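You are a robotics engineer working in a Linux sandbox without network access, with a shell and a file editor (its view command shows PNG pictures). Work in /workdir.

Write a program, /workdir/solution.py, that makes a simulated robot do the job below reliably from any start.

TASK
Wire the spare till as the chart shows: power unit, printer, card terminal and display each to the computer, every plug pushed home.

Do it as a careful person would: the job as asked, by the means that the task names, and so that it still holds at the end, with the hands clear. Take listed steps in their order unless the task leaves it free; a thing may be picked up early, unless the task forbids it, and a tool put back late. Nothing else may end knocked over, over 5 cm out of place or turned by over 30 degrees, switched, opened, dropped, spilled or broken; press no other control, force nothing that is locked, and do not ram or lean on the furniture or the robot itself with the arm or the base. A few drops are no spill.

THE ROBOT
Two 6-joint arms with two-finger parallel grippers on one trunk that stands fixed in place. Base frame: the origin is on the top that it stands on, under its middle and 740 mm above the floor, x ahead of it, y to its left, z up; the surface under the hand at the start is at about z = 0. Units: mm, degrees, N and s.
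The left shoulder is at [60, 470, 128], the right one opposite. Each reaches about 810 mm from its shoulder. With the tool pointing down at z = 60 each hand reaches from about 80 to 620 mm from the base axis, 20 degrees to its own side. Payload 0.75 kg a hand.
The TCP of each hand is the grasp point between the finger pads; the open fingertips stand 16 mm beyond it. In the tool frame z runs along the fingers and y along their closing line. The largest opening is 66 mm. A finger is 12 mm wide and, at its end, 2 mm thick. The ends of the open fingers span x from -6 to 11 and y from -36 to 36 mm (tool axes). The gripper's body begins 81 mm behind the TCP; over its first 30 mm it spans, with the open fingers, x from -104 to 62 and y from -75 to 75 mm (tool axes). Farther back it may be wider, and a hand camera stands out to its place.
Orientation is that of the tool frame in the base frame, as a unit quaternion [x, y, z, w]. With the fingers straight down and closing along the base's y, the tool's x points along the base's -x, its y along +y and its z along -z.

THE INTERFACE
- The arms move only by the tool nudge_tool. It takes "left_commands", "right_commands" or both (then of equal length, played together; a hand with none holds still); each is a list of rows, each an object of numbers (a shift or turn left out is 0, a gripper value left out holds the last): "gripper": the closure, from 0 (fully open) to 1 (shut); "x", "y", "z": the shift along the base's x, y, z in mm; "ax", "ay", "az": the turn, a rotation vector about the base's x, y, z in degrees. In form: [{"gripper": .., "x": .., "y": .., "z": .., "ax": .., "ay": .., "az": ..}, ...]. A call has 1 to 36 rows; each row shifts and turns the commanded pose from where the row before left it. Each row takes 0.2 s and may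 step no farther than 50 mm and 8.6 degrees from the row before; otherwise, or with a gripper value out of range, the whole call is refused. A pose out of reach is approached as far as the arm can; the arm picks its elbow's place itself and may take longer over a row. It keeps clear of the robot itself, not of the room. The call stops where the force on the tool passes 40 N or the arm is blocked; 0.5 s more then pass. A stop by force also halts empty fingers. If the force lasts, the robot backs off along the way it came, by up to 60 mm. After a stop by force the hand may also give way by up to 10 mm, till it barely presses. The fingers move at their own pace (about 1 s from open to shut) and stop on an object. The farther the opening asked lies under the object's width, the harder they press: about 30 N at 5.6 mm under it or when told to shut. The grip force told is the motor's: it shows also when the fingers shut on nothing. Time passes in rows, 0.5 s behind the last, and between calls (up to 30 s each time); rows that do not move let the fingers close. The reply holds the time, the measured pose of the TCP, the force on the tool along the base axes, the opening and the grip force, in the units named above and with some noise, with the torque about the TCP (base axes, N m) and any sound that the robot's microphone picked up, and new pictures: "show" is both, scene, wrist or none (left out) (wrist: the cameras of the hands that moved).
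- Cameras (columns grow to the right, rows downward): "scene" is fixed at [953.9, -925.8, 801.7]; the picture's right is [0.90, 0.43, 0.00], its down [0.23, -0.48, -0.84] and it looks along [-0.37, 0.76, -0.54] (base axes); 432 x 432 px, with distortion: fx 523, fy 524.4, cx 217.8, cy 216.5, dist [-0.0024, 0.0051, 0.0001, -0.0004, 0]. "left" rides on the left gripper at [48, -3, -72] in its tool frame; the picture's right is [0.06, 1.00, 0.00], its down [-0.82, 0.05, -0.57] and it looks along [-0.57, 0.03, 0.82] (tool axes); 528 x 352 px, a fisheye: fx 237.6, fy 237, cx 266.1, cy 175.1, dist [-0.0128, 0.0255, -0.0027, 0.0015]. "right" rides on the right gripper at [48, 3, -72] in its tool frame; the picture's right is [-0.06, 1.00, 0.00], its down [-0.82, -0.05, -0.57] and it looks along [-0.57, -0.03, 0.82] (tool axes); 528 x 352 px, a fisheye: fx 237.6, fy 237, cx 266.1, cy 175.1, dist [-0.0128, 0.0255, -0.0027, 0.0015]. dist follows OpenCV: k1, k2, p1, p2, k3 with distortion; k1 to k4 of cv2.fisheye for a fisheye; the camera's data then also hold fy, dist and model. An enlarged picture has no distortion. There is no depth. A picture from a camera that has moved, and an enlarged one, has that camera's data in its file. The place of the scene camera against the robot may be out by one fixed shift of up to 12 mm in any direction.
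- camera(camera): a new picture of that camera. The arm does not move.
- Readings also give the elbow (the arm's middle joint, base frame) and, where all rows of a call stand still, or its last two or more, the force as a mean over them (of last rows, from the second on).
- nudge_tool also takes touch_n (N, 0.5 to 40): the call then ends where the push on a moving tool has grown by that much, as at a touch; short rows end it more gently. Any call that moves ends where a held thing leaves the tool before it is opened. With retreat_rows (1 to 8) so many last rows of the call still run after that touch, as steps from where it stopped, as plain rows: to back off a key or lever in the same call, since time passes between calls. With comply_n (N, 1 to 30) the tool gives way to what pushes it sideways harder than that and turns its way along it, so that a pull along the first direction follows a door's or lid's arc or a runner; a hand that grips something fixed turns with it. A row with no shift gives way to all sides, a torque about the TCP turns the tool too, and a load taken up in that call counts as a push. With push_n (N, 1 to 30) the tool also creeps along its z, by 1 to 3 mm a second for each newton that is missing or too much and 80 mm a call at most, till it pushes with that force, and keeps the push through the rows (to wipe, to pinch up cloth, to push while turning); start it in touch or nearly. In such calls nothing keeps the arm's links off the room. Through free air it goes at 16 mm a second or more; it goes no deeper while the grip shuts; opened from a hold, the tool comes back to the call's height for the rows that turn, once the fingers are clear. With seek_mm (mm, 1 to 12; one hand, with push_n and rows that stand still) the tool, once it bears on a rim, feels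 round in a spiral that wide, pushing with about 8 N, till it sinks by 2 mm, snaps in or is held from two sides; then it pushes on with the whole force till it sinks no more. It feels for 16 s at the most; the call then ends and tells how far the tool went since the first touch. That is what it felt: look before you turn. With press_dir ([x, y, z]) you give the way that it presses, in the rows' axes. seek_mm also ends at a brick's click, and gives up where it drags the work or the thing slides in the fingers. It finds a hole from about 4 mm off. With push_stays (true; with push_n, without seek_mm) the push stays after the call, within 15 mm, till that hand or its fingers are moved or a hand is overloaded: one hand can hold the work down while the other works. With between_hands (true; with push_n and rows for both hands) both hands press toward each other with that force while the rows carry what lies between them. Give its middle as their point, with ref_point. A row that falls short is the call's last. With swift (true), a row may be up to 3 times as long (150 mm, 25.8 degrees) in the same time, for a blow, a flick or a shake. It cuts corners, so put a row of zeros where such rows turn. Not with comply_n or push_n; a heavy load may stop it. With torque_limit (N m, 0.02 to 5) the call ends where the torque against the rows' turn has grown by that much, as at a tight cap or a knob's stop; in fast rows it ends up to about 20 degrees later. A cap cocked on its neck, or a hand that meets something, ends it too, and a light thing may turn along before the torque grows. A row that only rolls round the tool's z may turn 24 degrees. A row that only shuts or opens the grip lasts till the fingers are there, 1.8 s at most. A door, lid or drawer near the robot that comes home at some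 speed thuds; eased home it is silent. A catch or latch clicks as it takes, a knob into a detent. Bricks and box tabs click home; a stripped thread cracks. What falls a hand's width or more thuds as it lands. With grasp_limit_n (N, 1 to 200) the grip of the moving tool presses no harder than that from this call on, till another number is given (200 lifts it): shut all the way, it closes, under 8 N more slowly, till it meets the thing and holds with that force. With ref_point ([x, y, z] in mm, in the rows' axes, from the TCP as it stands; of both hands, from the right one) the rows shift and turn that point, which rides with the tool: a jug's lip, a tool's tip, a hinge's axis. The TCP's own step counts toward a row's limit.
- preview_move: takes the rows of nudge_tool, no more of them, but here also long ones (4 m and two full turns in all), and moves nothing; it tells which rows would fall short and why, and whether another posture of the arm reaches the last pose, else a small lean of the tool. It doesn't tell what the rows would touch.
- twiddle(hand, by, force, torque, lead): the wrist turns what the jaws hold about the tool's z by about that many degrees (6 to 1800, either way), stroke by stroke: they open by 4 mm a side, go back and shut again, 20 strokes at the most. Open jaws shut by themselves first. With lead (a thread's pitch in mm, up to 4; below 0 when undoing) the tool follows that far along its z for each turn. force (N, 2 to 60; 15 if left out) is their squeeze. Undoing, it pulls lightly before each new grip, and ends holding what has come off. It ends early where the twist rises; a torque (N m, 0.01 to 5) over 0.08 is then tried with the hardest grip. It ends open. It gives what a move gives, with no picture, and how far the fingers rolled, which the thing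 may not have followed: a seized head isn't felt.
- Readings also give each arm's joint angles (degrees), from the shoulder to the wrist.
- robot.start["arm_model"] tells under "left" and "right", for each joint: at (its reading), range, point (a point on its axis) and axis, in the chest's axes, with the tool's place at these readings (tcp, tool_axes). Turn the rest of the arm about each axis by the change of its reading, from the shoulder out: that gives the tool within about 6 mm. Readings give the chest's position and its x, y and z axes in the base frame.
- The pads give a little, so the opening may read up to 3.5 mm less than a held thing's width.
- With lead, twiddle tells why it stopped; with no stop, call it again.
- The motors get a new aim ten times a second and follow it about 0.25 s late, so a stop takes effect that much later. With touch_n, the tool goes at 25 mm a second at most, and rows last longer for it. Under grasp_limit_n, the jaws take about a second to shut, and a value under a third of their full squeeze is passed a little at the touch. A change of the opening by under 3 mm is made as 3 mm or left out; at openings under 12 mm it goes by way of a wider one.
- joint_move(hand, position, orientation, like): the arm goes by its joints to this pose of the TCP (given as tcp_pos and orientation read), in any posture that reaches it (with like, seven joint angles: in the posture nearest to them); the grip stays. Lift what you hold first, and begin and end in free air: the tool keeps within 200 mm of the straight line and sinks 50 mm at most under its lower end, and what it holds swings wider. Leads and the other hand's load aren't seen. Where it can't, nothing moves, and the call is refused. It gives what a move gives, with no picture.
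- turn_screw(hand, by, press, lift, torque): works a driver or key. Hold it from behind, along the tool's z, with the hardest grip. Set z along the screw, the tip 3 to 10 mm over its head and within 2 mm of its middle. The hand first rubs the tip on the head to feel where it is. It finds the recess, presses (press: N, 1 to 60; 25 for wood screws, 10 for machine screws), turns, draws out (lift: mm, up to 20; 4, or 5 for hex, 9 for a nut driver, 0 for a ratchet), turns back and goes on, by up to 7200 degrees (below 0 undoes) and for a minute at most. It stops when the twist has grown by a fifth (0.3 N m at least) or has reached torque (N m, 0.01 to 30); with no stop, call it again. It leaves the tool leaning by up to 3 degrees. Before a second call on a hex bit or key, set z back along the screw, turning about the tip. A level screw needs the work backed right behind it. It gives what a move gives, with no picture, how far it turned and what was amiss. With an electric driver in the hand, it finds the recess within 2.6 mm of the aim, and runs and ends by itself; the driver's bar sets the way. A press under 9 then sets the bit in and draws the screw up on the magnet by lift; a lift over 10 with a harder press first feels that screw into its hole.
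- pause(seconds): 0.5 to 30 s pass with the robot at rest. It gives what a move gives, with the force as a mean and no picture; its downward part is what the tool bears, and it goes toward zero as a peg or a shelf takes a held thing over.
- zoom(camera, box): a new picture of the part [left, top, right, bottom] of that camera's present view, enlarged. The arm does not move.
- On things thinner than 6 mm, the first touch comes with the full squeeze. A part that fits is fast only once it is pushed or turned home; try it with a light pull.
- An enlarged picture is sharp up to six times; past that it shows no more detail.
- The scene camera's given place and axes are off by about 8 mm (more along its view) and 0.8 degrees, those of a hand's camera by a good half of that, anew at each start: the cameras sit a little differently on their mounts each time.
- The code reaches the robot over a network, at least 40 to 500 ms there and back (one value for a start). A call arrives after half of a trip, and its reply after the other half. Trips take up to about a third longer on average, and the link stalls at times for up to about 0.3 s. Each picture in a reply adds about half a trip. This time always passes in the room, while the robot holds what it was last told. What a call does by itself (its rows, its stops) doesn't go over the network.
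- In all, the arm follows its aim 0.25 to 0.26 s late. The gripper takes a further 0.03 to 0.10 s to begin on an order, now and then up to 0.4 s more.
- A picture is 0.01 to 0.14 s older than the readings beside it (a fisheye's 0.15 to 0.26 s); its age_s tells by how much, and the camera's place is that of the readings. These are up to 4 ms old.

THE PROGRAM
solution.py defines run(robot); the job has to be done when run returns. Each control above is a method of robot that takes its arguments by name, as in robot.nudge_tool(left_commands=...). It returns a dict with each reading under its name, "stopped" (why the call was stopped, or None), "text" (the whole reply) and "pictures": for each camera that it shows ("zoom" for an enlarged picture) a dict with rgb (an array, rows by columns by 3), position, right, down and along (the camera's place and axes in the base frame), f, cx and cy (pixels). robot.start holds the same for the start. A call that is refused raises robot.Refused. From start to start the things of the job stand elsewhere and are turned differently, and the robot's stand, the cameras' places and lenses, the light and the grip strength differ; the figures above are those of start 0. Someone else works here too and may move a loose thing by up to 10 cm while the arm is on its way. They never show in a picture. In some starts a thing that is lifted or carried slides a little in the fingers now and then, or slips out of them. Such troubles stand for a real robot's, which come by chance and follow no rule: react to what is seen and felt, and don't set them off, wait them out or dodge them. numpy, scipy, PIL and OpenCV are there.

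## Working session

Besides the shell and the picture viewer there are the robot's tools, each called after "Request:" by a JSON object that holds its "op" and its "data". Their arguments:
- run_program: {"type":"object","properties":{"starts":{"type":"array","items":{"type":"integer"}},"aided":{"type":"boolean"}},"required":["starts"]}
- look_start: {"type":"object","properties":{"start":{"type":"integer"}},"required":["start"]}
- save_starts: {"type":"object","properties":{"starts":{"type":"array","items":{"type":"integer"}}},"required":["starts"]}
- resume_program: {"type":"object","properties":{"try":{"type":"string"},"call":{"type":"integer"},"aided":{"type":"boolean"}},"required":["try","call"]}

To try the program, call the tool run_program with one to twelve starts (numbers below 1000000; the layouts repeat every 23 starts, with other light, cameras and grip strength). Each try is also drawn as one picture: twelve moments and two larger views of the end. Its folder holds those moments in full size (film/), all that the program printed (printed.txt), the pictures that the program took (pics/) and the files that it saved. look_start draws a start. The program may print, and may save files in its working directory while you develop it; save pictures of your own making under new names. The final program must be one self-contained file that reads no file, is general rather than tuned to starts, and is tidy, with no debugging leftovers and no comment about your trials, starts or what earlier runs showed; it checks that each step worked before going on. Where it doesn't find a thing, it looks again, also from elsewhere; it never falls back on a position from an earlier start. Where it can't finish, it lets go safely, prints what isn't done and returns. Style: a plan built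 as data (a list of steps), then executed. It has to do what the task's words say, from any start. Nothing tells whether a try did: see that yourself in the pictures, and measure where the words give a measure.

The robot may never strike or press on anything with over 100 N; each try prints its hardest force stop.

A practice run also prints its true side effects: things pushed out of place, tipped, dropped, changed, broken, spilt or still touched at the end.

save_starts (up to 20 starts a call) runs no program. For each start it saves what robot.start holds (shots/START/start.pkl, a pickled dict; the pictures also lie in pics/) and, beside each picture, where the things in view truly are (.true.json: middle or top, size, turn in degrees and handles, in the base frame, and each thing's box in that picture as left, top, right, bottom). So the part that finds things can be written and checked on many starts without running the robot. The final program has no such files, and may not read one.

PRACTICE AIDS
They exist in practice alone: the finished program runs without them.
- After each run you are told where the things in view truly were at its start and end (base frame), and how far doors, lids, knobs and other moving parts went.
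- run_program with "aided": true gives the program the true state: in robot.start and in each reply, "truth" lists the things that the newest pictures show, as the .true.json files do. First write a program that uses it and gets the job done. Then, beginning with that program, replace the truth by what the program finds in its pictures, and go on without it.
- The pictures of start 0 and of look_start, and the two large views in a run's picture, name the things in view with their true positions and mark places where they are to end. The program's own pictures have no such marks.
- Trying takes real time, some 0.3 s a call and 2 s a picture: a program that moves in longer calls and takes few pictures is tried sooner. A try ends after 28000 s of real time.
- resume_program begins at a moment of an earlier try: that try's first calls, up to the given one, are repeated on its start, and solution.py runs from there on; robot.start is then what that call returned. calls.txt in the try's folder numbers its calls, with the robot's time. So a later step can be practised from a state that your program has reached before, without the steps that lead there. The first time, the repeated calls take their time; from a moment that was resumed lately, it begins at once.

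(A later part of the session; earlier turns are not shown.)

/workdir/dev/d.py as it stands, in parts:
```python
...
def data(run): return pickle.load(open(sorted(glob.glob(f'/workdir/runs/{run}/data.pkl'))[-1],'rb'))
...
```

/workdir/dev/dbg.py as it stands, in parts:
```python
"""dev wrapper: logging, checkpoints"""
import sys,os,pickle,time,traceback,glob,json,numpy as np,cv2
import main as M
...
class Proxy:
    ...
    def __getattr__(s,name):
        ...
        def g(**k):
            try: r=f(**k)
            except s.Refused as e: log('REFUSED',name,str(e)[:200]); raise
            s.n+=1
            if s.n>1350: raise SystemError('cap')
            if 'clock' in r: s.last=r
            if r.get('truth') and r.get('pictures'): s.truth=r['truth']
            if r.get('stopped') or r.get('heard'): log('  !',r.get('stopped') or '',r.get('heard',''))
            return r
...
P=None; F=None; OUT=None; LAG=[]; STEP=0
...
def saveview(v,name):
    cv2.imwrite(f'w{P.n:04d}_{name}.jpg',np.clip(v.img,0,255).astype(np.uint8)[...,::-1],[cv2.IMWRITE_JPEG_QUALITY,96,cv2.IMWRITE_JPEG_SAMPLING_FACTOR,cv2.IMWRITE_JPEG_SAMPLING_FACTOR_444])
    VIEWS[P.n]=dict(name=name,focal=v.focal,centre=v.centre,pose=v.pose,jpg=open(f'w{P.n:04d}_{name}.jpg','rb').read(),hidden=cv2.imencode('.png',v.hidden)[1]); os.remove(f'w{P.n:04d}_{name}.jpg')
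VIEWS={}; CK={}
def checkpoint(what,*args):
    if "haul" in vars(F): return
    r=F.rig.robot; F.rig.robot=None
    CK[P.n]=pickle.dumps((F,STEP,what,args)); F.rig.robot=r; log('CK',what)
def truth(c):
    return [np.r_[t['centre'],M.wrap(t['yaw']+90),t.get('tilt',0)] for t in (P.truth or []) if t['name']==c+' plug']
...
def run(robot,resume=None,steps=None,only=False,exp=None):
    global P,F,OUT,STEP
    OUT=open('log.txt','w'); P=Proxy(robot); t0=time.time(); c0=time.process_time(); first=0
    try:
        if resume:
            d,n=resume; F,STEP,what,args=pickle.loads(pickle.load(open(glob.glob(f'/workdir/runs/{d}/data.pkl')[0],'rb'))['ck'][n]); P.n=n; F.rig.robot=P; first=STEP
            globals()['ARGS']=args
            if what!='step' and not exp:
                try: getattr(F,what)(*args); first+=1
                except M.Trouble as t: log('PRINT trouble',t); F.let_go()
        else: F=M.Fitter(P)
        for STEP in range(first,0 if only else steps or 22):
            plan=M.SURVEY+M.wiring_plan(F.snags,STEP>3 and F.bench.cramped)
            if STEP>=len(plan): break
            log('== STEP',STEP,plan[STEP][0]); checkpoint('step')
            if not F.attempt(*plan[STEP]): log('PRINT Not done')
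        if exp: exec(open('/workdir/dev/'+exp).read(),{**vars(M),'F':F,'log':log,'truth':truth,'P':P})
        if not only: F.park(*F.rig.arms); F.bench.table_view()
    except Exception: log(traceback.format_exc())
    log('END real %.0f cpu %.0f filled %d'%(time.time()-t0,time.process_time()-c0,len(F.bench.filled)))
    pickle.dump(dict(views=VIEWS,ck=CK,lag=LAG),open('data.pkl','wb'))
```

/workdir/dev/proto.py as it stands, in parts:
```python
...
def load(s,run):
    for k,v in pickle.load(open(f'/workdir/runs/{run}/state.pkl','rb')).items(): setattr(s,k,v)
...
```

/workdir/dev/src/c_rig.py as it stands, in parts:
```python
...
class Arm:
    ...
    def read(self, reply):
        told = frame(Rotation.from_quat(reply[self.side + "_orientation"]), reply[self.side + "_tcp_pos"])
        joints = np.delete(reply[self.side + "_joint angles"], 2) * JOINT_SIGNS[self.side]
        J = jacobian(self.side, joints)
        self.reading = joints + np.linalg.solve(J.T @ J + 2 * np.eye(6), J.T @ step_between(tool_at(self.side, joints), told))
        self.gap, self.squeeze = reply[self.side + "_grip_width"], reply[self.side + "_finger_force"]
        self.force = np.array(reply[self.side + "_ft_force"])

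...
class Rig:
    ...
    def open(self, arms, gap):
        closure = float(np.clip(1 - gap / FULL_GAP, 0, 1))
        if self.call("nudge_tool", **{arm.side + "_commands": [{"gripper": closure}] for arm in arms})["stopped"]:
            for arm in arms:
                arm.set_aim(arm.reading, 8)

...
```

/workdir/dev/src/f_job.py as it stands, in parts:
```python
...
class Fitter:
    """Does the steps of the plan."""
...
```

```bash
cd /workdir/dev; sed -n 1,330p src/f_job.py
```

```text
# -------------------------------------------------------------------------------------------- skills

CHART_ASIDE = flat(122, 0, 0, 0)  # between the shoulders, where it leaves both arms the most room
CARRY_Z = 82.0  # a held plug passes over those that are plugged in
FIRM_PUSH = 30.0  # N
LOOSE_HOLD, KNOWN_HOLD = (5, 1, 4, 1, 8, 1), (3, .5, 2, .5, 6, .5)  # how far a plug may sit off in the fingers


class Insertion:
    """Guides a held plug into its socket."""

    def __init__(self, bench, arm, socket, hold):
        self.rig, self.bench, self.arm, self.socket, self.colour = bench.rig, bench, arm, socket, socket.colour
        self.hold, self.pose = hold, bench.socket_pose(socket)
        self.tilt = best_entry(bench, arm, socket, hold)[1]

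    @property
    def feasible(self):
        return best_entry(self.bench, self.arm, self.socket, self.hold)[0] < 4

    @property
    def tip(self):
        return inverse(self.hold) @ tip_of(self.colour)

    @property
    def place(self):
        """Where the tip is, in the socket's frame."""
        return (inverse(self.pose) @ self.arm.pose @ self.tip)[:3, 3]

    def tool(self, depth, y=0.0, z=0.0, pitch=0.0):
        """The tool's pose for a place of the tip, pitched further where the arm would fall short."""
        tools = self.pose @ shift(depth, y, z) @ turn(Y, pitch + np.arange(0, 15, 0.25)) @ self.tilt @ inverse(self.tip)
        return tools[np.minimum(self.arm.reach_room(tools), 1.5).argmax()]

    def see_socket(self, search, spread):
        arm = self.arm
        view = self.rig.hand_view(arm, arm.box_round(apply(self.pose, [0, 0, 10]), 26 + search))
        view.hidden |= view.cover([apply(arm.pose @ inverse(self.hold), corners) for corners in
                                   (CORNERS * BODY[self.colour], plug_solids(self.colour)[2][0])], 5)
        pose, share = fit_socket(view, self.colour, self.pose, search, np.repeat([spread, spread / 30], 3))
        if share > 0.45:
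            self.pose = pose
            self.bench.note(arm, view, apply(pose, [0, 0, LABEL_UP]), self.socket)
        return share > 0.45

    def sight(self):
        """Comes nearer in steps, looking at the plug and the socket. Tells whether the socket was made out."""
        seen = 0
        for depth in (-23, -16, -10):
            self.rig.glide(self.arm, self.tool(depth), 5)
            if depth < -15:
                self.hold = see_hold(self.rig, self.arm, self.colour, self.hold, KNOWN_HOLD)
                if not self.feasible:
                    return False
            seen += self.see_socket(*((12, 8), (4, 3), (3, 2))[seen])
        return seen > 1

    def line_up(self, offset):
        for depth in (-6, -3, -1, -9, -6, -3, -1, -9, -5, -2):
            self.rig.glide(self.arm, self.tool(depth, *offset), 5)
            DBG("near", self.place)
            if self.place[0] > -4.5 and np.abs(self.place[1:] - offset).max() < 0.6:
                return

    def enter(self, offset):
        """Feels for the opening with a light push. Tells whether the tip went in."""
        self.line_up(offset)
        self.drag = self.arm.force
        for force in (0, 3, 6, 9):
            stopped = self.rig.press(self.arm, self.tool(3, *offset), self.tip, force * self.pose[:3, X], 2 if force else 5)
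            DBG("enter", force, self.place)
            if stopped or self.place[0] > 3:
                break
        return self.place[0] > 2.2

    def push_home(self, pitch):
        """Pushes ever harder, keeping the plug level and at last rocking it. Tells whether it snapped home."""
        rig, arm, inward = self.rig, self.arm, self.pose[:3, X]
        force, trim, level, rocking = 8.0, np.zeros(3), self.place[2], cycle((-2.5, 0, 2.5, 0))
        for _ in range(16):
            depth, y, z = self.place
            if rig.heard("snap") or not 1 < depth < TIP[self.colour][0] + 7 or abs(z - level) > 8:
                break
            dip = np.clip(2 * (z - level), -5, 5)
            goal = self.tool(depth + 1.5, y, z, pitch - dip + (next(rocking) if force > 18 else 0))
            stopped = rig.press(arm, goal, self.tip, force * inward + trim)
            DBG("push", force, untwist(inverse(self.pose) @ arm.pose @ self.tip), (self.drag - arm.force) @ self.pose[:3, :3], rig.sounds)
            trim = np.clip(trim + 0.5 * np.clip(force * inward - (self.drag - arm.force), -6, 6), -8, 8)
            if stopped:
                force, trim = 14.0, np.zeros(3)
            elif self.place[0] < depth + 1.2:
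                force = min(force + (4 if force < 18 else 2.5), FIRM_PUSH)
        rig.press(arm, arm.pose, self.tip, np.zeros(3))
        return rig.heard("snap")

    def withdraw(self):
        """Draws out a plug that has not snapped. Tells whether it came out under a light pull."""
        for force in (0, 4, 8, 12):
            if self.place[0] > 1:
                self.rig.press(self.arm, self.tool(self.place[0] - 3), self.tip, -force * self.pose[:3, X])
        return self.place[0] < 3

    def run(self):
        """Tells whether the plug is home. If it is not, it is still held, outside the socket if it came out."""
        self.rig.sounds, outside = "", True
        for y, z, pitch in ((0, 0, 0), (0, 0, -2), (0, 1, 2), (0, -1, -4), (1, 0, 0), (-1, 0, 4)):
            if outside and not (self.feasible and self.sight()):
                continue
            if (not outside or self.enter((y, z))) and self.push_home(pitch):
                return True
            outside = self.withdraw()
            if outside:
                self.rig.glide(self.arm, self.tool(-20), 4)
                self.rig.fix_aim(self.arm)
        return False


def see_hold(rig, arm, colour, hold, spread):
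    """Measures how a plug sits in the fingers. Gives the tool's pose in the plug's frame."""
    view = rig.hand_view(arm, arm.box_round(apply(arm.pose @ inverse(hold), [2, 0, 0]), 30))
    fits = []
    for along, pitch in ((0, 0), (-6, 0), (6, 0), (0, -15), (0, 15), (0, -35), (0, 35)):
        fits.append(refine_plug(view, colour, arm.pose @ inverse(hold) @ shift(along) @ turn(Y, pitch), spread))
        if fits[-1][1] > 0.7:
            break
    plug, share, _ = max(fits, key=lambda fit: fit[1])
    if share < 0.4 or arm.gap < 8:
        raise Trouble("the plug is not in the fingers")
    return inverse(plug) @ arm.pose


class Fitter:
    """Does the steps of the plan."""

    def __init__(self, robot):
        self.rig = Rig(robot)
        self.bench = Bench(self.rig)
        self.chart_home, self.snags = None, dict.fromkeys(COLOURS, 0)
        self.setbacks, self.dice = 0, np.random.default_rng(0)

    def chance(self, count):
        """Noise for the planners' costs, so that what has failed is tried in another way."""
        return 0.2 * min(self.setbacks, 4) * self.dice.random(count)

    def attempt(self, purpose, skill, arguments, tries):
        """Does a step, and again if it fails. Tells whether it worked."""
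        self.setbacks = 0
        for _ in range(tries):
            try:
                skill(self, *arguments)
                return True
            except (Trouble, self.rig.robot.Refused) as trouble:
                print(f"Setback in trying to {purpose}: {trouble}")
                self.setbacks += 1
                self.let_go()
        return False

    # Getting about

    def travel(self, arm, tool, pace=28, floor=0):
        """Goes up as far as needed, across or round a corner, and down to a pose. The other arm makes way first."""
        for other in self.rig.arms:
            if other is not arm and length(tool[:3, 3] - tool_at(arm.side, arm.rest)[:3, 3]) > 1:
                self.park(other)
        boxes, ends = self.bench.obstacles(), np.array([arm.pose, tool])
        ways = []
        for corner, level in product((0, 1, 2), max(min(ends[:, 2, 3]), floor) + np.r_[0:260:15]):
            up, over = joints_for(arm.side, shift(z=np.maximum(level - ends[:, 2, 3], 0)) @ ends)
            via = (up, np.r_[over[0], up[1:]], np.r_[up[0], over[1:]])[corner]
            room = arm_clearance(boxes, arm.side, np.r_[arm.course(up, via, 12), arm.course(via, over, 12)], arm.gap).min()
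            ways.append((min(room, 16) - level / 200 - 6 * (corner > 0), [up, via, over]))
            if room > 16:
                break
        here = arm.joints
        for stop in max(ways, key=lambda way: way[0])[1] + [joints_for(arm.side, tool)]:
            if np.abs(stop - here).max() > 0.3:
                self.rig.follow({arm: arm.course(arm.joints, stop, pace)}, 0)
            here = stop

    def park(self, *arms):
        for arm in arms or self.rig.arms:
            if np.abs(arm.joints - arm.rest).max() > 12:
                self.travel(arm, tool_at(arm.side, arm.rest), 36, CARRY_Z)
                self.rig.fix_aim(arm)

    def look_at(self, target, arm=None):
        """Takes a hand to a place from which it sees a point, and gives its view."""
        arm = arm or min(self.rig.arms, key=lambda arm: length(target - shoulder(arm.side)))
        beyond_row = abs(self.bench.local(target)[1]) > ROW_HALF
        x, y, z, lean = options(range(-200 if beyond_row else 100, 201, 33), range(-660, 661, 20), (105, 135), (0, -15, -30))
        places = apply(self.bench.row, np.stack([x, y, z], 1))
        sight = target - places
        tools = shift(*places.T) @ pointing_down(bearing(sight), lean)
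        joints = joints_for(arm.side, tools)
        cost = (shortfall(arm.reach_room(tools), 15) + shortfall(arm.joint_room(joints) - 4, 8)
                + shortfall(arm_clearance(self.bench.obstacles(), arm.side, joints, FULL_GAP) - 15, 30)
                + np.abs(length(sight[:, :2]) + sight[:, 2] + 3 * lean - 65) / 200 - lean / 150 + self.chance(len(x)))
        if arm.gap < FULL_GAP - 5:
            self.rig.open([arm], FULL_GAP)
        self.travel(arm, tools[cost.argmin()])
        self.rig.play({arm: [arm.aim]})
        return self.rig.hand_view(arm, WIDE_BOX)

    def release(self, arm):
        self.rig.open([arm], arm.gap + 13)
        self.rig.glide(arm, shift(z=HOVER) @ arm.pose)

    def lay_down(self, arm):
        """Lowers a held plug to the table, or lays a hanging lead along the open table."""
        bench = self.bench
        if arm.gap > 8:
            self.rig.glide(arm, above_table(shift(z=-400) @ arm.pose, arm.gap + 12, 10), 8)
        elif arm.gap > 0.4 and arm.pose[2, 3] > CARRY_Z:
            middle, home = bench.local([shoulder(arm.side) / 10, shoulder(arm.side)])[:, 1]
            points = apply(bench.row @ flat(85, middle, 0, -90 * np.sign(home)), LAYING[:, :3, 3])
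            tools = pinching(arm, shift(*points.T), bearing(points - shoulder(arm.side)) - arm.joints[5], 0)
            self.travel(arm, tools[0], 20)
            self.rig.glide(arm, tools, 14)

    def let_go(self):
        """After a setback: lays down whatever a hand holds, and takes the hands away."""
        for arm, _ in product(sorted(self.rig.arms, key=lambda arm: -arm.squeeze), range(3)):
            try:
                if arm.squeeze > 5:
                    self.lay_down(arm)
                if arm.squeeze > 5 or arm.pose[2, 3] < HOVER:
                    self.release(arm)
                self.park(arm)
            except (Trouble, self.rig.robot.Refused):
                self.rig.open([arm], arm.gap + 13)

    # Finding things

    def wide_views(self):
        """The scene camera's view of the table, then those of both hands as they swing towards its middle."""
        yield self.rig.scene_view(lattice((-80, 680), (-520, 520), (0, 330)))
        for arm in self.rig.arms:
            for waist in (0, -20, -35):
                posture = np.r_[waist * SIDES[arm.side], 12, 70, 0, 98, (waist + 80) * SIDES[arm.side]]
                self.rig.follow({arm: np.linspace(arm.joints, posture, 13)[1:]})
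                yield self.rig.hand_view(arm, WIDE_BOX)
            self.rig.follow({arm: np.linspace(arm.joints, arm.rest, 17)[1:]})

    def find_row(self):
        rig, bench = self.rig, self.bench
        for arm in rig.arms:
            rig.fix_aim(arm)
        rig.follow({arm: np.linspace(arm.joints, arm.rest, 17)[1:] for arm in rig.arms})
        scene = None
        for view in self.wide_views():
            scene = scene or view
            row = find_series({colour: find_labels(view, colour) for colour in COLOURS}, SOCKET_PITCH, 9)[0]
            if row is not None:
                break
        else:
            raise Trouble("the computer's sockets are not in sight")
        bench.row = bench.first_row = row
        bench.note_labels(None, scene)
        self.find_chart(scene)
        bench.hide_devices(scene, 5)
        rays = {c: [bench.scene_ray(plug[:3, 3]) for plug in find_plugs(scene, c, bench.on_table)[:2]] for c in COLOURS}
        for arm in rig.arms:
            self.calibrate_arm(arm, rays)
            scene.pose, scene.hidden[:] = rig.scene_pose, 0
            self.find_chart(scene)

    def calibrate_arm(self, arm, rays):
        """Shows a hand's camera its own fingers, and labels and plugs that the scene camera sees too."""
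        rig, bench = self.rig, self.bench
        side = np.sign(bench.local(shoulder(arm.side))[1])
        for target in ([0, 250 * side, 50], [0, 60 * side, 50], [130, 30 * side, 0]):
            view = self.look_at(apply(bench.row, target), arm)
            if target[2] == 0:
                shots = []
                for gap in (13, 36, FULL_GAP):
                    rig.open([arm], gap)
                    shots.append((rig.hand_view(arm, FINGER_BOX), arm.gap))
                arm.mount = fit_mount(arm.mount, shots)
                view = rig.hand_view(arm, WIDE_BOX)
            bench.note_labels(arm, view)
            bench.hide_devices(view, 8)
            for colour in COLOURS:
                for plug, ray in product(find_plugs(view, colour, bench.on_table), rays[colour]):
                    if length(np.cross(apply(inverse(rig.scene_pose), plug[:3, 3]), ray)) < 12:
                        bench.note(arm, view, fit_plug(view, colour, plug, (8, 8, 8, 2, 2, 5))[0][:3, 3], ray)
            bench.calibrate()

    def find_devices(self):
        """Looks along the row for the devices whose labels have not been seen yet."""
        bench = self.bench
        for y in (-290, 290, -190, 190):
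            if len(bench.along) < 2 * len(COLOURS):
                target = apply(bench.row, [0, y, SOCKET_Z + LABEL_UP])
                arm = min(self.rig.arms, key=lambda arm: length(target - shoulder(arm.side)))
                bench.note_labels(arm, self.look_at(target, arm))
        for colour in COLOURS:
            bench.sockets(colour)

    def find_chart(self, view=None):
        if view is None:
            self.park()
            view = self.rig.scene_view(apply(self.bench.chart, lattice((-140, 140), (-330, 330), (290, 330))))
        chart, members = find_series({colour: find_tags(view, colour) for colour in COLOURS}, TAG_PITCH, 12)
        if len(members) >= 3:
            self.bench.chart = chart @ shift(-3)

    def find_lead(self, colour, found):
        """Looks with the scene camera, then with the hands. Tells whether enough of a lead has been found."""
        bench = self.bench
        self.park()
        bench.calibrate()
        bench.forget_leads()
        bench.note_leads(bench.table_view(), colour, np.inf)
        known = np.r_[bench.cords[colour], bench.laid.get(colour, [apply(bench.row, [120, 0, 0])])]
        middle = known.mean(0)
        first = known[length(known - middle).argmax()]
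        targets = [first, known[length(known - first).argmax()], middle]
        sweep = apply(bench.row, lattice([120], range(-500, 501, 200), [0]))
        for count, target in enumerate([*targets, *sweep[np.argsort(length(sweep - middle))]]):
            if found() or count >= len(targets) and len(bench.cords[colour]) > 500:
                break
            bench.note_leads(self.look_at(target), colour, HAND_SIGHT)
        return found()

    def find_snags(self):
        """Sees which leads lie under others, or are wound round them."""
        self.park()
        view = self.bench.table_view()
        for colour in COLOURS:
            self.bench.forget_leads()
```

```bash
cd /workdir/dev; sed -n 331,700p src/f_job.py
```

```text
            self.bench.note_leads(view, colour, np.inf)
            self.snags[colour] = self.bench.snag(view, colour)
        DBG("snags", self.snags)

    # The chart

    def set_chart_aside(self):
        bench = self.bench
        if bench.chart is None:
            return
        self.find_chart()
        middle = apply(bench.row, [25, 0, 0])[0]
        rooms = [[arm_clearance([(chart, np.array([8, CHART_HALF, CHART_TOP]))], side,
                                joints_for(side, shift(middle, -20 * sign, 50) @ pointing_down(0)), 0)
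                  for side, sign in SIDES.items()] for chart in (bench.chart, CHART_ASIDE)]
        if min(rooms[0]) < min(10, *rooms[1]):
            if self.chart_home is None:
                self.chart_home = bench.chart
            self.carry_chart(CHART_ASIDE)

    def put_chart_back(self):
        if self.chart_home is not None:
            self.find_chart()
            self.carry_chart(self.chart_home)

    def chart_grip(self, arm, places):
        """A grip on the chart's top edge that the arm reaches at all these places."""
        y, lean = options(range(110, 191, 20), range(0, 66, 5))
        sign = SIDES[arm.side]
        grips = shift(0, sign * y, CHART_TOP - 8 - lean / 6) @ pointing_down(-90 * sign, -lean)
        tools = np.array([shift(z=z) @ place @ grips for place in places for z in (0, 50)])
        wrists = length(wrist_of(arm.side, tools)[..., :2])
        cost = (shortfall(arm.reach_room(tools), 30) + shortfall(arm.joint_room(joints_for(arm.side, tools)), 12)
                + shortfall(wrists - 60, 80)).max(0) + np.abs(y - 160) / 200 + np.abs(lean - 30) / 200
        return grips[cost.argmin()]

    def carry_chart(self, goal):
        """Lifts the chart a little with both hands and stands it at the goal."""
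        rig, bench, start = self.rig, self.bench, self.bench.chart
        grips = {arm: self.chart_grip(arm, (start, goal)) for arm in rig.arms}

        def swing(postures):
            rig.follow({arm: np.linspace(arm.joints, posture, 15)[1:] for arm, posture in postures.items()})

        def to_height(z, rows):
            rig.follow({arm: joints_for(arm.side, shift(z=np.linspace(0, z + grip[2, 3] - arm.pose[2, 3], rows)) @ arm.pose)
                        for arm, grip in grips.items()})

        def move(a, b, pace):
            step = step_between(a, b)
            t = np.linspace(0, 1, int(max(length(step[:3]), 3 * abs(step[5])) / pace) + 2)[1:]
            places = shift(*np.outer(step[:3], t)) @ a @ turn(Z, step[5] * t)
            rig.follow({arm: joints_for(arm.side, places @ grip) for arm, grip in grips.items()})

        clear, lifted = shift(z=50), shift(z=16)
        rig.open(rig.arms, FULL_GAP)
        above = {arm: joints_for(arm.side, clear @ start @ grip) for arm, grip in grips.items()}
        swing({arm: np.r_[arm.rest[0], joints[1:]] for arm, joints in above.items()})
        swing(above)
        try:
            move(clear @ start, start, 8)
            rig.open(rig.arms, 0)
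            if min(arm.gap for arm in rig.arms) < 0.8:
                raise Trouble("the chart is not between the fingers")
            move(start, lifted @ start, 4)
            move(lifted @ start, lifted @ goal, 10)
            bench.chart = goal
        finally:
            for z, rows in ((0, 6), (50, 6)):
                with suppress(Trouble):
                    to_height(z, rows)
                rig.open(rig.arms, FULL_GAP)
            swing({arm: np.r_[arm.rest[0], arm.joints[1:]] for arm in rig.arms})
            swing({arm: arm.rest for arm in rig.arms})
        self.find_chart()
        if length(apply(bench.chart, [[0, -100, 0], [0, 100, 0]]) - apply(goal, [[0, -100, 0], [0, 100, 0]])).max() > 25:
            raise Trouble("the chart does not stand where it was put")

    # Whole leads

    def see_cord(self, colour, pinch):
        """Finds the piece to be pinched with the hand's camera. Gives how far off it is, and how high it lies."""
        bench, arm = self.bench, pinch.arm
        view = self.rig.hand_view(arm, arm.box_round(pinch.spot, 65))
        bench.hide_devices(view, 12)
        off_cord = cv2.distanceTransform(1 - view.coloured(colour), cv2.DIST_L2, 5) / view.scale_at(pinch.spot)
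        likeness = np.where(view.hidden, 0.3, np.maximum(1 - off_cord / 6, 0) ** 2).astype(np.float32)
        piece = bench.cords[colour][length(bench.cords[colour] - pinch.spot) < 45][::2]
        slant = self.rig.scene_pose[:3, 3] - pinch.spot
        guesses = lattice(range(-16, 17, 2), range(-16, 17, 2), range(0, 43, 3))
        shifts = guesses * [1, 1, 0] + guesses[:, 2:] * slant / slant[2]
        match = sample(likeness, view.project(piece + shifts[:, None]), 0.3).mean(1)
        best = (match - (length(guesses[:, :2]) / 40) ** 2 - guesses[:, 2] / 300).argmax()
        DBG("cord", shifts[best], match[best])
        if match[best] < 0.45:
            raise Trouble("the cord is not where it was seen")
        return shifts[best]

    def pinch_cord(self, colour, pinch):
        rig, arm = self.rig, pinch.arm
        rig.open([arm], PINCH_GAP)
        self.travel(arm, pinch.lift[1], floor=CARRY_Z)
        rig.play({arm: [arm.aim]}, 0)
        x, y, height = self.see_cord(colour, pinch)
        on_table, level = shift(x, y) @ above_table(pinch.lift[0], 4, 0), height - 7
        for _ in range(3):
            for above, pace in ((22, 10), (13, 5), (7, 5)):
                rig.glide(arm, shift(z=max(level, 0) + above) @ on_table, pace)
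            rig.sink(arm, (arm.pose - on_table)[2, 3] - (level if level > 2 else -14))
            rig.open([arm], 0)
            DBG("pinched", arm.gap, (arm.pose - on_table)[:3, 3], arm.force)
            if 0.6 < arm.gap < 5:
                return
            level = height + 3 if arm.gap >= 5 else level - 9
            rig.open([arm], PINCH_GAP)
        raise Trouble("the fingers did not get the cord alone")

    def haul(self, colour, haul):
        """Lifts a lead by its bend, so that its plugs hang free, and lays it down."""
        rig, arm = self.rig, haul.pinch.arm
        self.pinch_cord(colour, haul.pinch)
        rig.glide(arm, haul.pinch.lift[1:], 18, 2)
        rig.glide(arm, haul.swing, 20, 4)
        if haul.lay is not None:
            self.bench.laid[colour] = apply(haul.lay, SLACK_LEAD)
        rig.glide(arm, haul.laying, 14)
        slipped = arm.gap < 0.4
        self.release(arm)
        if slipped:
            raise Trouble("the cord has slipped out of the fingers")

    def tug(self, colour, anchor):
        """Draws the part of a lead that is farthest from a point onto open table."""
        cord = np.r_[self.bench.cords[colour], [anchor]]
        tug = cheapest(Hauler(self.bench, colour, self.chance).tugs(cord[length(cord - anchor).argmax()]))
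        if tug is None:
            raise Trouble("the lead is out of sight or out of reach")
        self.haul(colour, tug)

    def move_lead(self, colour, goal_costs):
        """Hauls a lead, with one hand or with both in turn, to where a cost is least."""
        bench, relay_cost = self.bench, 0.6
        for _ in range(5):
            self.find_lead(colour, lambda: bench.bend(colour) is not None or bench.overhangs(colour))
            bend, haul = bench.bend(colour, 15), None
            if bend is not None and not bench.overhangs(colour):
                haul = cheapest(Hauler(bench, colour, self.chance).hauls(bend, goal_costs, relay_cost))
            if haul is None:
                self.tug(colour, [*bench.plugs, bench.row][0][:3, 3])
                continue
            self.haul(colour, haul)
            if haul.final:
                return
            relay_cost *= 3
        raise Trouble("the lead does not get there")

    def clear_away(self, colour):
        """Takes a lead beyond the end of the row where its device stands, to a place of its own."""
        bench = self.bench
        side = np.sign(sum(map(bench.along.get, bench.sockets(colour))))

        def costs(lays):
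            points = apply(lays, SLACK_LEAD[::3])
            x, y, _ = np.moveaxis(bench.local(points), -1, 0)
            short = ROW_HALF + np.interp(x, (20, 80), (70, 0)) - side * y
            cost = (np.maximum(short, 0) / 40 + np.hypot(2 * (x - 110), y) / 1000).mean(1)
            cost += 0.3 * (1 + side * lays[:, :3, X] @ bench.row[:3, Y])  # best with the plugs towards the middle
            points = points[cost < 3]
            cost[cost < 3] += (3 * nearness(bench.clutter(colour), points, 50) + 0.3 * ~bench.in_sight(points)).mean(1)
            return cost

        self.move_lead(colour, costs)

    def lay_out(self, colour):
        self.move_lead(colour, lambda lays: Router(self.bench, colour, self.chance).lay_costs(lays))

    # Plugs

    def pick(self, arm, colour, plug, grip):
        """Takes a plug off the table, guided by the hand's camera. Gives the tool's pose in the plug's frame."""
        rig, bench = self.rig, self.bench
        rig.open([arm], jaw_gap(colour, grip))
        self.travel(arm, shift(z=HOVER) @ gripping(colour, plug, grip), floor=CARRY_Z)
        rig.play({arm: [arm.aim]}, 0)
        view = rig.hand_view(arm, arm.box_round(plug[:3, 3], 65))
        bench.hide_devices(view, 12)
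        near = find_plugs(view, colour, lambda points: length(points - plug[:3, 3]) < 35)
        seen = min(near, key=lambda found: length(step_between(plug, found)), default=plug)
        seen, share, _ = refine_plug(view, colour, seen, (5, 5, 5, 4, 4, 4))
        if share < 0.4 or length(step_between(plug, seen)[[0, 1, 5]]) > 28:
            raise Trouble("the plug is not where it was seen")
        bench.note(arm, view, seen[:3, 3], bench.scene_ray(plug[:3, 3]))

        def target():
            lying = flat(*seen[:2, 3], LYING_Z, yaw_of(seen))
            return shift(z=seen[2, 3] - LYING_Z) @ gripping(colour, lying, grip)

        rig.glide(arm, shift(z=15) @ target())
        view = rig.hand_view(arm, arm.box_round(seen[:3, 3], 36))
        seen, share, _ = refine_plug(view, colour, seen, (4, 4, 4, 3, 3, 3))
        if share < 0.4:
            raise Trouble("the plug is not between the fingers")
        rig.settle(arm, target(), PAD, (1, 1.5, 1, 3, 2, 3))
        rig.open([arm], 0)
        if abs(arm.gap + 1.3 - 2 * BODY[colour][1]) > 1.6:
            raise Trouble(f"the jaws shut to {arm.gap} mm, which is not the plug's width")
        if bench.clutter(colour).query((seen @ tip_of(colour))[:2, 3])[0] < 12:
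            rig.glide(arm, shift(*-20 * seen[:2, X], 6) @ arm.pose)  # out from under another cord
        rig.glide(arm, shift(z=HOVER) @ arm.pose)
        return see_hold(rig, arm, colour, hold_of(colour, grip), LOOSE_HOLD)

    def put_down(self, arm, tool):
        self.travel(arm, shift(z=HOVER) @ tool, 16, CARRY_Z)
        self.rig.glide(arm, shift(z=1) @ tool, 8)
        self.release(arm)

    def plug_in(self, arm, socket, hold):
        """Tells whether the plug went home. If it did not, it is still held."""
        insertion = Insertion(self.bench, arm, socket, hold)
        if not insertion.feasible:
            return False
        self.travel(arm, shift(z=15) @ insertion.tool(-24), 16, CARRY_Z)
        if insertion.run():
            self.bench.filled.add(socket)
        elif insertion.place[0] < 0:
            return False
        self.release(arm)
        if socket not in self.bench.filled:
            raise Trouble("the plug sticks in its socket without having snapped home")
        return True

    def rearrange(self, colour):
        seated = [self.bench.seated_pose(socket) for socket in self.bench.filled if socket.colour == colour]
        if seated:
            self.tug(colour, seated[0][:3, 3])
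        else:
            self.lay_out(colour)

    def connect(self, colour):
        """Plugs a lead in. The more often its plugs have been shifted in vain, the more awkward a grip will do."""
        bench, detour = self.bench, 0.6
        if self.setbacks > 1 and bench.loose(colour):
            self.rearrange(colour)
        while bench.loose(colour):
            if detour > 2.5:
                raise Trouble("a plug does not come to lie so that it can be plugged in")
            found = self.find_lead(colour, lambda: len(bench.plugs) == bench.loose(colour))
            router = Router(bench, colour, self.chance)
            move = router.next_move(detour) if found else None
            detour += 0.45
            if move is None:
                self.rearrange(colour)
                continue
            arm, socket, plug, grip, spots = move
            hold = self.pick(arm, colour, plug, grip)
            if not spots and self.plug_in(arm, socket, hold):
                detour = 0.6
            else:
                hold = hold if spots else see_hold(self.rig, arm, colour, hold, LOOSE_HOLD)
                self.put_down(arm, router.set_down(arm, hold, arm.joints[5], *spots or router.spots(socket))[1])

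    def inspect(self):
        """Sees that each plug is still in its socket, with a hand's camera where the scene camera does not show it."""
        bench = self.bench
        self.park()
        scene = bench.table_view()
        for socket in sorted(bench.filled):
            place = bench.seated_pose(socket)[:3, 3]
            if not bench.shows_plug(scene, socket) and not bench.shows_plug(self.look_at(place), socket):
                bench.filled.remove(socket)


# ---------------------------------------------------------------------------------------------- plan

Step = namedtuple("Step", "purpose skill arguments tries")

SURVEY = [Step("find the computer", Fitter.find_row, (), 2),
          Step("stand the chart clear of the arms", Fitter.set_chart_aside, (), 3),
          Step("find the other devices", Fitter.find_devices, (), 3),
          Step("see how the leads lie", Fitter.find_snags, (), 2)]


def wiring_plan(snags, cramped):
    """Leads that would later be handed over a plugged one are cleared away first, the freer of two before the other."""
    near, far = (sorted(pair, key=snags.get) for pair in (("blue", "red"), ("green", "yellow")))
    cleared, near = (far + near[:1], near[::-1]) if cramped else (far, near)
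    plan = [Step(f"clear the {colour} lead away", Fitter.clear_away, (colour,), 4) for colour in cleared]
    for colour in near + ["yellow", "green"]:
        plan += [Step(f"lay the {colour} lead before its sockets", Fitter.lay_out, (colour,), 4),
                 Step(f"connect the {DEVICES[colour]}", Fitter.connect, (colour,), 5)]
    plan += [Step("inspect the plugs", Fitter.inspect, (), 2)]
    plan += [Step(f"finish connecting the {DEVICES[colour]}", Fitter.connect, (colour,), 3) for colour in COLOURS]
    return plan + [Step("put the chart back", Fitter.put_chart_back, (), 4), Step("clear the hands", Fitter.park, (), 2)]


def execute(fitter, plan):
    """Does the steps in turn. Tells whether the job can go on, which needs the computer to have been found."""
    for step in plan:
        if not fitter.attempt(*step):
            print(f"Not done: {step.purpose}")
        if fitter.bench.row is None:
            return False
    return True


def run(robot):
    fitter = Fitter(robot)
    if execute(fitter, SURVEY):
        execute(fitter, wiring_plan(fitter.snags, fitter.bench.cramped))
    for colour in COLOURS:
        if fitter.bench.loose(colour):
            print(f"Not done: the {DEVICES[colour]} is not connected")
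```

```bash
cd /workdir/dev; cat d.py; cat s.py g.sh tops.py pp.py ed.py; ls /workdir/runs | tail -15; ls -la /workdir/runs/034_start42 | head -20; df -h /workdir | tail -1; nproc
```

```text
import sys,glob,pickle,cv2,numpy as np
import main as M
from main import *
from u import grid
np.set_printoptions(precision=2,suppress=True,linewidth=200)
M.DBG=print
def data(run): return pickle.load(open(sorted(glob.glob(f'/workdir/runs/{run}/data.pkl'))[-1],'rb'))
def view(d):
    v=View(dict(rgb=cv2.imdecode(np.frombuffer(d['jpg'],np.uint8),1)[...,::-1],f=d['focal'],cx=d['centre'][0]+.5,cy=d['centre'][1]+.5),1,d['pose']); v.hidden=cv2.imdecode(d['hidden'],0); return v
def state(D,n): return pickle.loads(D['ck'][max(k for k in D['ck'] if k<=n)])[0]
def rgb(v,g=.8): return np.ascontiguousarray((255*(np.clip(v.img,0,255)/255)**g).astype(np.uint8))
def dots(im,uv,col=(255,0,255)):
    for p in uv: cv2.circle(im,tuple(np.clip(p,-1e4,1e4).round().astype(int)),1,col,-1)
def top(v,row,y=560,k=1.6):
    yy,xx=np.meshgrid(np.arange(-y,y,k),np.arange(-90,290,k))
    return np.ascontiguousarray(sample(v.img,v.project(apply(row,np.stack([xx,yy,0*xx+3],-1))),0).clip(0,255).astype(np.uint8))
def pic(D,n):
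    d=D['views'][n]; v=view(d); im=rgb(v)
    for kind,a,r in d.get('fits',[]):
        if kind=='plug': dots(im,v.project(apply(r[0],plug_outline(a[0],(inverse(r[0])@v.pose)[:3,3],3)[0])))
        else: dots(im,v.project(apply(r[0],np.r_[rim_outline(a[0])[0],LABEL_OUTLINE[0]])),(0,255,255))
    if d['name']=='scene': im=cv2.resize(im,(528,528),interpolation=cv2.INTER_AREA)
    cv2.putText(im,str(n),(5,30),0,1,(255,0,255),2); return im
if __name__=='__main__':
    # d.py RUN cols scale calls... | d.py RUN cols scale scene [from to]
    ims=[]
    for run in sorted(glob.glob('/workdir/runs/'+sys.argv[1])):
      D=data(run.split('/')[-1]); a=sys.argv[4:]
      if a[0] in ('scene','last'):
        row=state(D,1e9).bench.row; lo,hi=map(int,a[1:]) if a[1:] else (0,1e9)
        N=[n for n,d in D['views'].items() if d['name']=='scene' and lo<=n<=hi]
        for n in N[-1:] if a[0]=='last' else N:
                im=top(view(D['views'][n]),row); cv2.putText(im,run.split('start')[1]+':'+str(n),(5,30),0,1,(255,0,255),2)
                if (im.max(2)>0).mean()>.5: ims.append(im)
      else:
        for x in a:
            lo,hi=map(int,(x.split('-')*2)[:2]); ims+=[pic(D,n) for n in D['views'] if lo<=n<=hi and (lo==hi or D['views'][n]['name']!='scene')]
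    grid(ims,int(sys.argv[2]),'/workdir/v/a.png',float(sys.argv[3]))
import sys,glob,re
for d in sorted(glob.glob('/workdir/runs/'+sys.argv[1]),key=lambda d:(d.split('_start')[0],int(d.split('start')[1]))):
    o=''
    for l in open(d+'/log.txt'):
        w=l.split()
        if len(w)<3: continue
        if w[2]=='==': o+=' |%s:'%w[4]
        elif w[2]=='PICK': o+=w[3][0]
        elif w[2]=='HAUL': o+=w[3][0].upper()
        elif w[2]=='LOOK': o+='?'
        elif w[2]=='withdraw': o+='w'
        elif w[2]=='PLUG': o+='I'
        elif w[2]=='push': f=w[3]; o+=('*'+f if 'snap' in l and '*' not in o.split('I')[-1] else '')
        elif w[2]=='!' and 'stopped' in l: o+='B' if 'blocked' in l else 'F' if 'force' in l else 'S'
        elif w[2]=='PRINT': o+='(%s %s)'%(w[0],'ND' if 'Not done' in l else l.split(': ',1)[-1].strip().replace('the ','')[:26])
        elif w[2].startswith('Traceback'): o+=' CRASH '+l[-200:]
        elif w[2]=='END': o+=' '+' '.join(w[:2]+w[4:5]+w[6:])
    print(d.split('start')[1],re.sub(r' \|\d+:(?= )','',o.replace('0:??????','0:')).replace(' |0:?????? |1: |2:',''))
#!/bin/bash
# g.sh run from to pattern
awk -v a=$2 -v b=$3 '$1+0>=a && $1+0<=b' /workdir/runs/$1/log.txt | grep -E "${4:-.}" | sed -E 's/ t[0-9]+ / /; s/\[ /[/g; s/ \]/]/g; s/\. / /g' | cut -c1-${5:-150}
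from d import *
ims=[]
for a in sys.argv[3:]:
    run,ns=a.split(':'); D=data(run.replace('_','_start')); row=state(D,1e9).bench.row; N=[n for n,d in D['views'].items() if d['name']=='scene' and cv2.imdecode(d['hidden'],0).mean()<.8]
    for x in ns.split(','):
        lo,hi=map(int,(x.split('-')*2)[:2])
        for n in ([min(N,key=lambda n:abs(n-lo))] if lo==hi else [n for n in N if lo<=n<=hi]):
            im=top(view(D['views'][n]),row); cv2.putText(im,run.split('_')[1]+':'+str(n),(5,230),0,1,(255,0,255),2); ims.append(im)
grid(ims,int(sys.argv[1]),'../v/a.png',float(sys.argv[2]))
from d import *
ims=[]
for a in sys.argv[3:]:
    run,ns=a.split(':'); D=data(run.replace('_','_start'))
    for x in ns.split(','):
        lo,hi=map(int,(x.split('-')*2)[:2]); N=[n for n in D['views'] if D['views'][n]['name']!='scene']
        ims+=[pic(D,n) for n in ([max(n for n in N if n<=lo)] if lo==hi else [n for n in N if lo<=n<=hi])]
grid(ims,int(sys.argv[1]),'../v/a.png',float(sys.argv[2]))
import re
def sub(f,old,new):
    p='/workdir/dev/src/'+f+'.py'; s=open(p).read(); assert s.count(old)==1,(f,s.count(old),old[:60]); open(p,'w').write(s.replace(old,new))
def redef(f,name,new):
    "replace a whole def (method or function)"
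    p='/workdir/dev/src/'+f+'.py'; L=open(p).read().split('\n'); I=[i for i,l in enumerate(L) if re.match(r'(    )?def '+re.escape(name)+r'[(,)]',l)]; assert len(I)==1,(name,I); i=I[0]
    ind=len(L[i])-len(L[i].lstrip()); j=i+1
    while j<len(L) and (not L[j].strip() or len(L[j])-len(L[j].lstrip())>ind): j+=1
    k=j
    while not L[k-1].strip(): k-=1
    L[i:(k if new.strip() else j)]=new.strip('\n').split('\n') if new.strip() else []; open(p,'w').write('\n'.join(L))
031_start13
032_start13
033_start9
034_start23
034_start26
034_start27
034_start30
034_start31
034_start32
034_start33
034_start36
034_start39
034_start41
034_start42
034_start44
total 1124
drwxr-xr-x  2 agent agent    4096 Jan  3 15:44 .
drwxr-xr-x 87 agent agent    4096 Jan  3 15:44 ..
-rw-r--r--  1 agent agent   29217 Jan  1  1970 calls.txt
-rw-r--r--  1 agent agent 1072655 Jan  1  1970 film.png
-rw-r--r--  1 agent agent   32727 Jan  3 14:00 log.txt
-rw-r--r--  1 agent agent       0 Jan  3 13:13 printed.txt
-rw-r--r--  1 agent agent      89 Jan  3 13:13 solution.py
/dev/vda        252G  2.2G   79G   3% /
2
```

```bash
cd /workdir/dev; python - <<'E'
s=open('dbg.py').read()
s=s.replace("import sys,os,pickle,time","import sys,os,pickle,zlib,time")
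s=s.replace("CK[P.n]=pickle.dumps((F,STEP,what,args))","CK[P.n]=zlib.compress(pickle.dumps((F,STEP,what,args)),1)")
s=s.replace("pickle.loads(pickle.load(open(glob.glob(f'/workdir/runs/{d}/data.pkl')[0],'rb'))['ck'][n])","pickle.loads(zlib.decompress(pickle.load(open(glob.glob(f'/workdir/runs/{d}/ck.pkl')[0],'rb'))[n]))")
s=s.replace("        else: F=M.Fitter(P)\n","        else:\n            F=M.Fitter(P); F.rig.scene=blank(F.rig.scene)\n            for arm in F.rig.arms: arm.lens=blank(arm.lens)\n")
s=s.replace("def truth(c):","def blank(p): return {**p,'rgb':np.zeros_like(p['rgb'])}\ndef truth(c):")
s=s.replace("    pickle.dump(dict(views=VIEWS,ck=CK,lag=LAG),open('data.pkl','wb'))","    pickle.dump(CK,open('ck.pkl','wb')); pickle.dump(LAG,open('lag.pkl','wb')); N=list(VIEWS)\n    for i in range(4): pickle.dump({n:VIEWS[n] for n in N[i::4]},open(f'views{i}.pkl','wb'))")
s=s.replace("s.n>1350","s.n>1800").replace("JPEG_QUALITY,96","JPEG_QUALITY,94")
open('dbg.py','w').write(s)
s=open('d.py').read()
s=s.replace("import sys,glob,pickle,cv2","import sys,glob,pickle,zlib,cv2")
s=s.replace("def data(run): return pickle.load(open(sorted(glob.glob(f'/workdir/runs/{run}/data.pkl'))[-1],'rb'))","""def data(run):
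    d=sorted(glob.glob(f'/workdir/runs/{run}/'))[-1]; L=lambda f:pickle.load(open(d+f+'.pkl','rb'))
    return dict(ck=L('ck'),lag=L('lag'),views=dict(sorted(x for i in range(4) for x in L(f'views{i}').items())))""")
s=s.replace("pickle.loads(D['ck'][max(k for k in D['ck'] if k<=n)])[0]","pickle.loads(zlib.decompress(D['ck'][max(k for k in D['ck'] if k<=n)]))[0]")
open('d.py','w').write(s)
E
grep -l "\['ck'\]" *.py; python s.py '034*'; grep -h pinched /workdir/runs/034*/log.txt | awk '{print $4}' | sort | uniq -c | sort -k2 -n | tr '\n' ';'
```

```text
d.py
23  |4:RL |5:RL |6:LR(272 fingers did not get cord a)R |7:LR |8:rI*20.00rI*12.00 |9:R |10:rI*20.00rI*16.00 |11:??L |12:lI*16.00lI*16.00 |13:?L |14:lI*12.00lIFFw*20.00 926 t1364 1939 157 filled 8
26  |4:RL |5:RL |6:??LR |7:rI*12.00rI*16.00 |8:LR |9:rI*20.00rI*16.00 |10:??L |11:lI*16.00lrI*16.00 |12:?L |13:lrI*20.00lI*16.00 916 t1404 2044 166 filled 8
27  |4:RL |5:RL |6:LR |7:rI*16.00rI*16.00 |8:???LLR |9:rI*16.00rI*20.00 |10:L |11:lIF*22.50lrI*16.00 |12:L |13:lI*20.00lI*20.00 907 t1419 2000 162 filled 8
30  |4:RL |5:RL |6:LR |7:rrI*12.00rI*16.00 |8:LR(460 fingers did not get cord a)R |9:r(517 jaws shut to 0.0 mm, which)rI*20.00rI*20.00 |10:L |11:lI*20.00lrI*12.00 |12:L |13:lI*16.00lI*16.00 954 t1638 2156 179 filled 8
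31  |4:RL |5:RL |6:LR |7:rI*16.00rI*12.00 |8:LR |9:rI*12.00rI*16.00 |10:L |11:lI*12.00lrI*20.00 |12:L |13:lI*16.00lI*20.00 891 t1316 1961 149 filled 8
32  |4:LFR |5:LR |6:RL |7:R(290 fingers did not get cord a)R(330 fingers did not get cord a)R(372 fingers did not get cord a)R(412 fingers did not get cord a)(417 ND) |8:rlI*16.00lI*25.00 |9:L |10:?lI*16.00lI*20.00 |11:?R |12:rlIwBBBB*20.50rI*22.50 |13:???(916 neither hand reaches socke)?(930 neither hand reaches socke)??(947 neither hand reaches socke)?(961 neither hand reaches socke)(963 ND) |14:??(978 neither hand reaches socke)?(993 neither hand reaches socke)?(1007 neither hand reaches socke)??(1024 neither hand reaches socke)??(1041 neither hand reaches socke)(1043 ND) |19:??(1067 neither hand reaches socke)??(1085 neither hand reaches socke)?(1100 neither hand reaches socke)(1102 ND) 1111 t2081 3875 350 filled 6
33  |1:S(70 stopped in row 6 (right ha) |4:RRL |5:RL |6:LR |7:rI*16.00rI*16.00 |8:LR |9:rI*12.00rI*16.00 |10:??L |11:lI*16.00lrIrI*12.00 |12:?L |13:lI*16.00lI*16.00 963 t1362 1994 160 filled 8
36  |4:RL |5:RL |6:LLR(293 fingers did not get cord a)R |7:rI*20.00rrI*16.00 |8:LR |9:rI*16.00rI*16.00 |10:L(628 cord is not where it was s)L(644 cord is not where it was s)LL(689 cord is not where it was s)L(705 cord is not where it was s)(708 ND) |11:lllI*16.00lrI*16.00 |12:L |13:lI*12.00lI*16.00 1060 t1653 2280 204 filled 8
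39  |4:RL |5:RL |6:LR |7:LR |8:rI*20.00rI*12.00 |9:???R |10:rI*16.00rI*16.00 |11:L |12:???LlI*12.00lI*16.00 |13:L |14:??lI*16.00???LlI*16.00 953 t1345 1950 195 filled 8
41  |4:RL |5:RL |6:LR |7:rI*12.00rI*16.00 |8:LR(431 fingers did not get cord a)R |9:rI*16.00rI*12.00 |10:??L |11:lI*12.00lrIwF*22.50 |12:?L |13:llI*20.00lIF*18.00 966 t1626 2198 175 filled 8
42  |4:RL |5:RL |6:LR |7:rI*12.00rI*22.50 |8:LR |9:rI*16.00rI*20.00 |10:??LR |11:rI*16.00llIlIlIlI(843 a plug does not come to li)lIlIlI??l(978 jaws shut to 18.1 mm, whic)Rl(1032 jaws shut to 18.6 mm, whic)R(1043 cord is not where it was s)R(1077 fingers did not get cord a)(1082 ND) |12:?L |13:lI*12.00rrrrr(1312 jaws shut to 21.6 mm, whic)r CRASH main.py", line 745, in call reply = getattr(self.robot, control)(**arguments) File "/workdir/dev/dbg.py", line 13, in g if s.n>1350: raise SystemError('cap') ^^^^^^^^^^^^^^^^^^^^^^^^ SystemError: cap
 1351 t2059 2797 247 filled 6
44  |4:RL |5:RL |6:LLR |7:LR |8:rI*16.00rI*16.00 |9:?R |10:rlIF*18.00rIrI*20.00 |11:L |12:???L???L???L???L???L(952 a plug does not come to li)???LL??lI*16.00???LlI*20.00 |13:L |14:?lI*16.00lI*20.00 CRASH oom"], self.scene_gains, whole.pose) ~~~~~~~~~~~~~~~^^^^^^^^^^^^^^^^^^^^^^^^^ File "/workdir/dev/dbg.py", line 13, in g if s.n>1350: raise SystemError('cap') ^^^^^^^^^^^^^^^^^^^^^^^^ SystemError: cap
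 1351 t2362 2907 260 filled 8
     46 0.00;      1 1.60;      1 1.90;      1 2.00;      2 2.10;      9 2.20;     18 2.30;      5 2.40;     39 2.50;      8 2.60;     19 2.70;      3 2.80;     16 2.90;      5 3.00;      9 3.10;      1 3.20;
```

```bash
cd /workdir/dev; for s in 23 30 36 41; do grep -B2 -A1 "pinched 0.[0-5]" /workdir/runs/034_start$s/log.txt | grep -E "HAUL|pinched|cord" | sed -E 's/ t[0-9]+ / /; s/\[ /[/g; s/ \]/]/g; s/\. / /g' | cut -c1-120; echo; done; ls shots 2>/dev/null | head -3; ls /workdir/shots | tr '\n' ' '
```

```text
245 HAUL right blue 0.77 0.22 [505.9 -6.8] [2.7 90 0.] to [495 -419 120.] True
251 cord [0 2 0.] 0.81
257 pinched 0.00 [0.2 -0.9 2.8] [2.7 2.9 1.]
264 pinched 0.00 [-0.1 -0.8 2.2] [6.5 5.7 -1.9]
271 pinched 0.00 [0 -0.7 4.3] [0.3 -0.1 -0.7]
272 PRINT Setback in trying to clear the blue lead away: the fingers did not get the cord alone

433 HAUL right red 0.98 0.27 [498 1.7] [-1 90 0.] to [526 -309 135.] True
439 cord [0 0 0.] 0.83
445 pinched 0.00 [-0.1 -0.3 4.3] [-2.4 -2.8 -1.9]
452 pinched 0.00 [-0.3 -0.7 6.1] [-1 -0.5 -1.]
459 pinched 0.00 [0.1 -0.1 8.6] [-8.4 -10.2 -0.5]
460 PRINT Setback in trying to lay the red lead before its sockets: the fingers did not get the cord alone

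265 HAUL right blue 0.80 0.22 [558.3 5.6] [-0.4 -90 -24.] to [500 -173 120.] True
270 cord [-2 0 0.] 0.91
276 pinched 0.00 [-0.7 -1.2 3.3] [9.6 10.3 -0.5]
284 pinched 0.00 [1.6 1.5 10.6] [-10 -10.2 -0.2]
292 pinched 0.00 [-0.8 0.2 0.9] [2.5 4.5 1.3]
293 PRINT Setback in trying to lay the blue lead before its sockets: the fingers did not get the cord alone

404 HAUL right red 0.93 0.26 [502.3 -3.] [8.2 90 0.] to [522 -313 120.] True
410 cord [0 0 0.] 0.82
416 pinched 0.00 [-0.8 0.3 4.5] [3.9 3.6 -1.9]
423 pinched 0.00 [-0.1 -1.8 4.5] [-3.3 -4.3 -2.5]
430 pinched 0.00 [-0.6 -1.7 3.3] [-9 -8.8 -0.1]
431 PRINT Setback in trying to lay the red lead before its sockets: the fingers did not get the cord alone

0 1 10 11 12 13 14 15 16 17 18 19 2 20 21 22 3 4 5 6 7 8 9 
```

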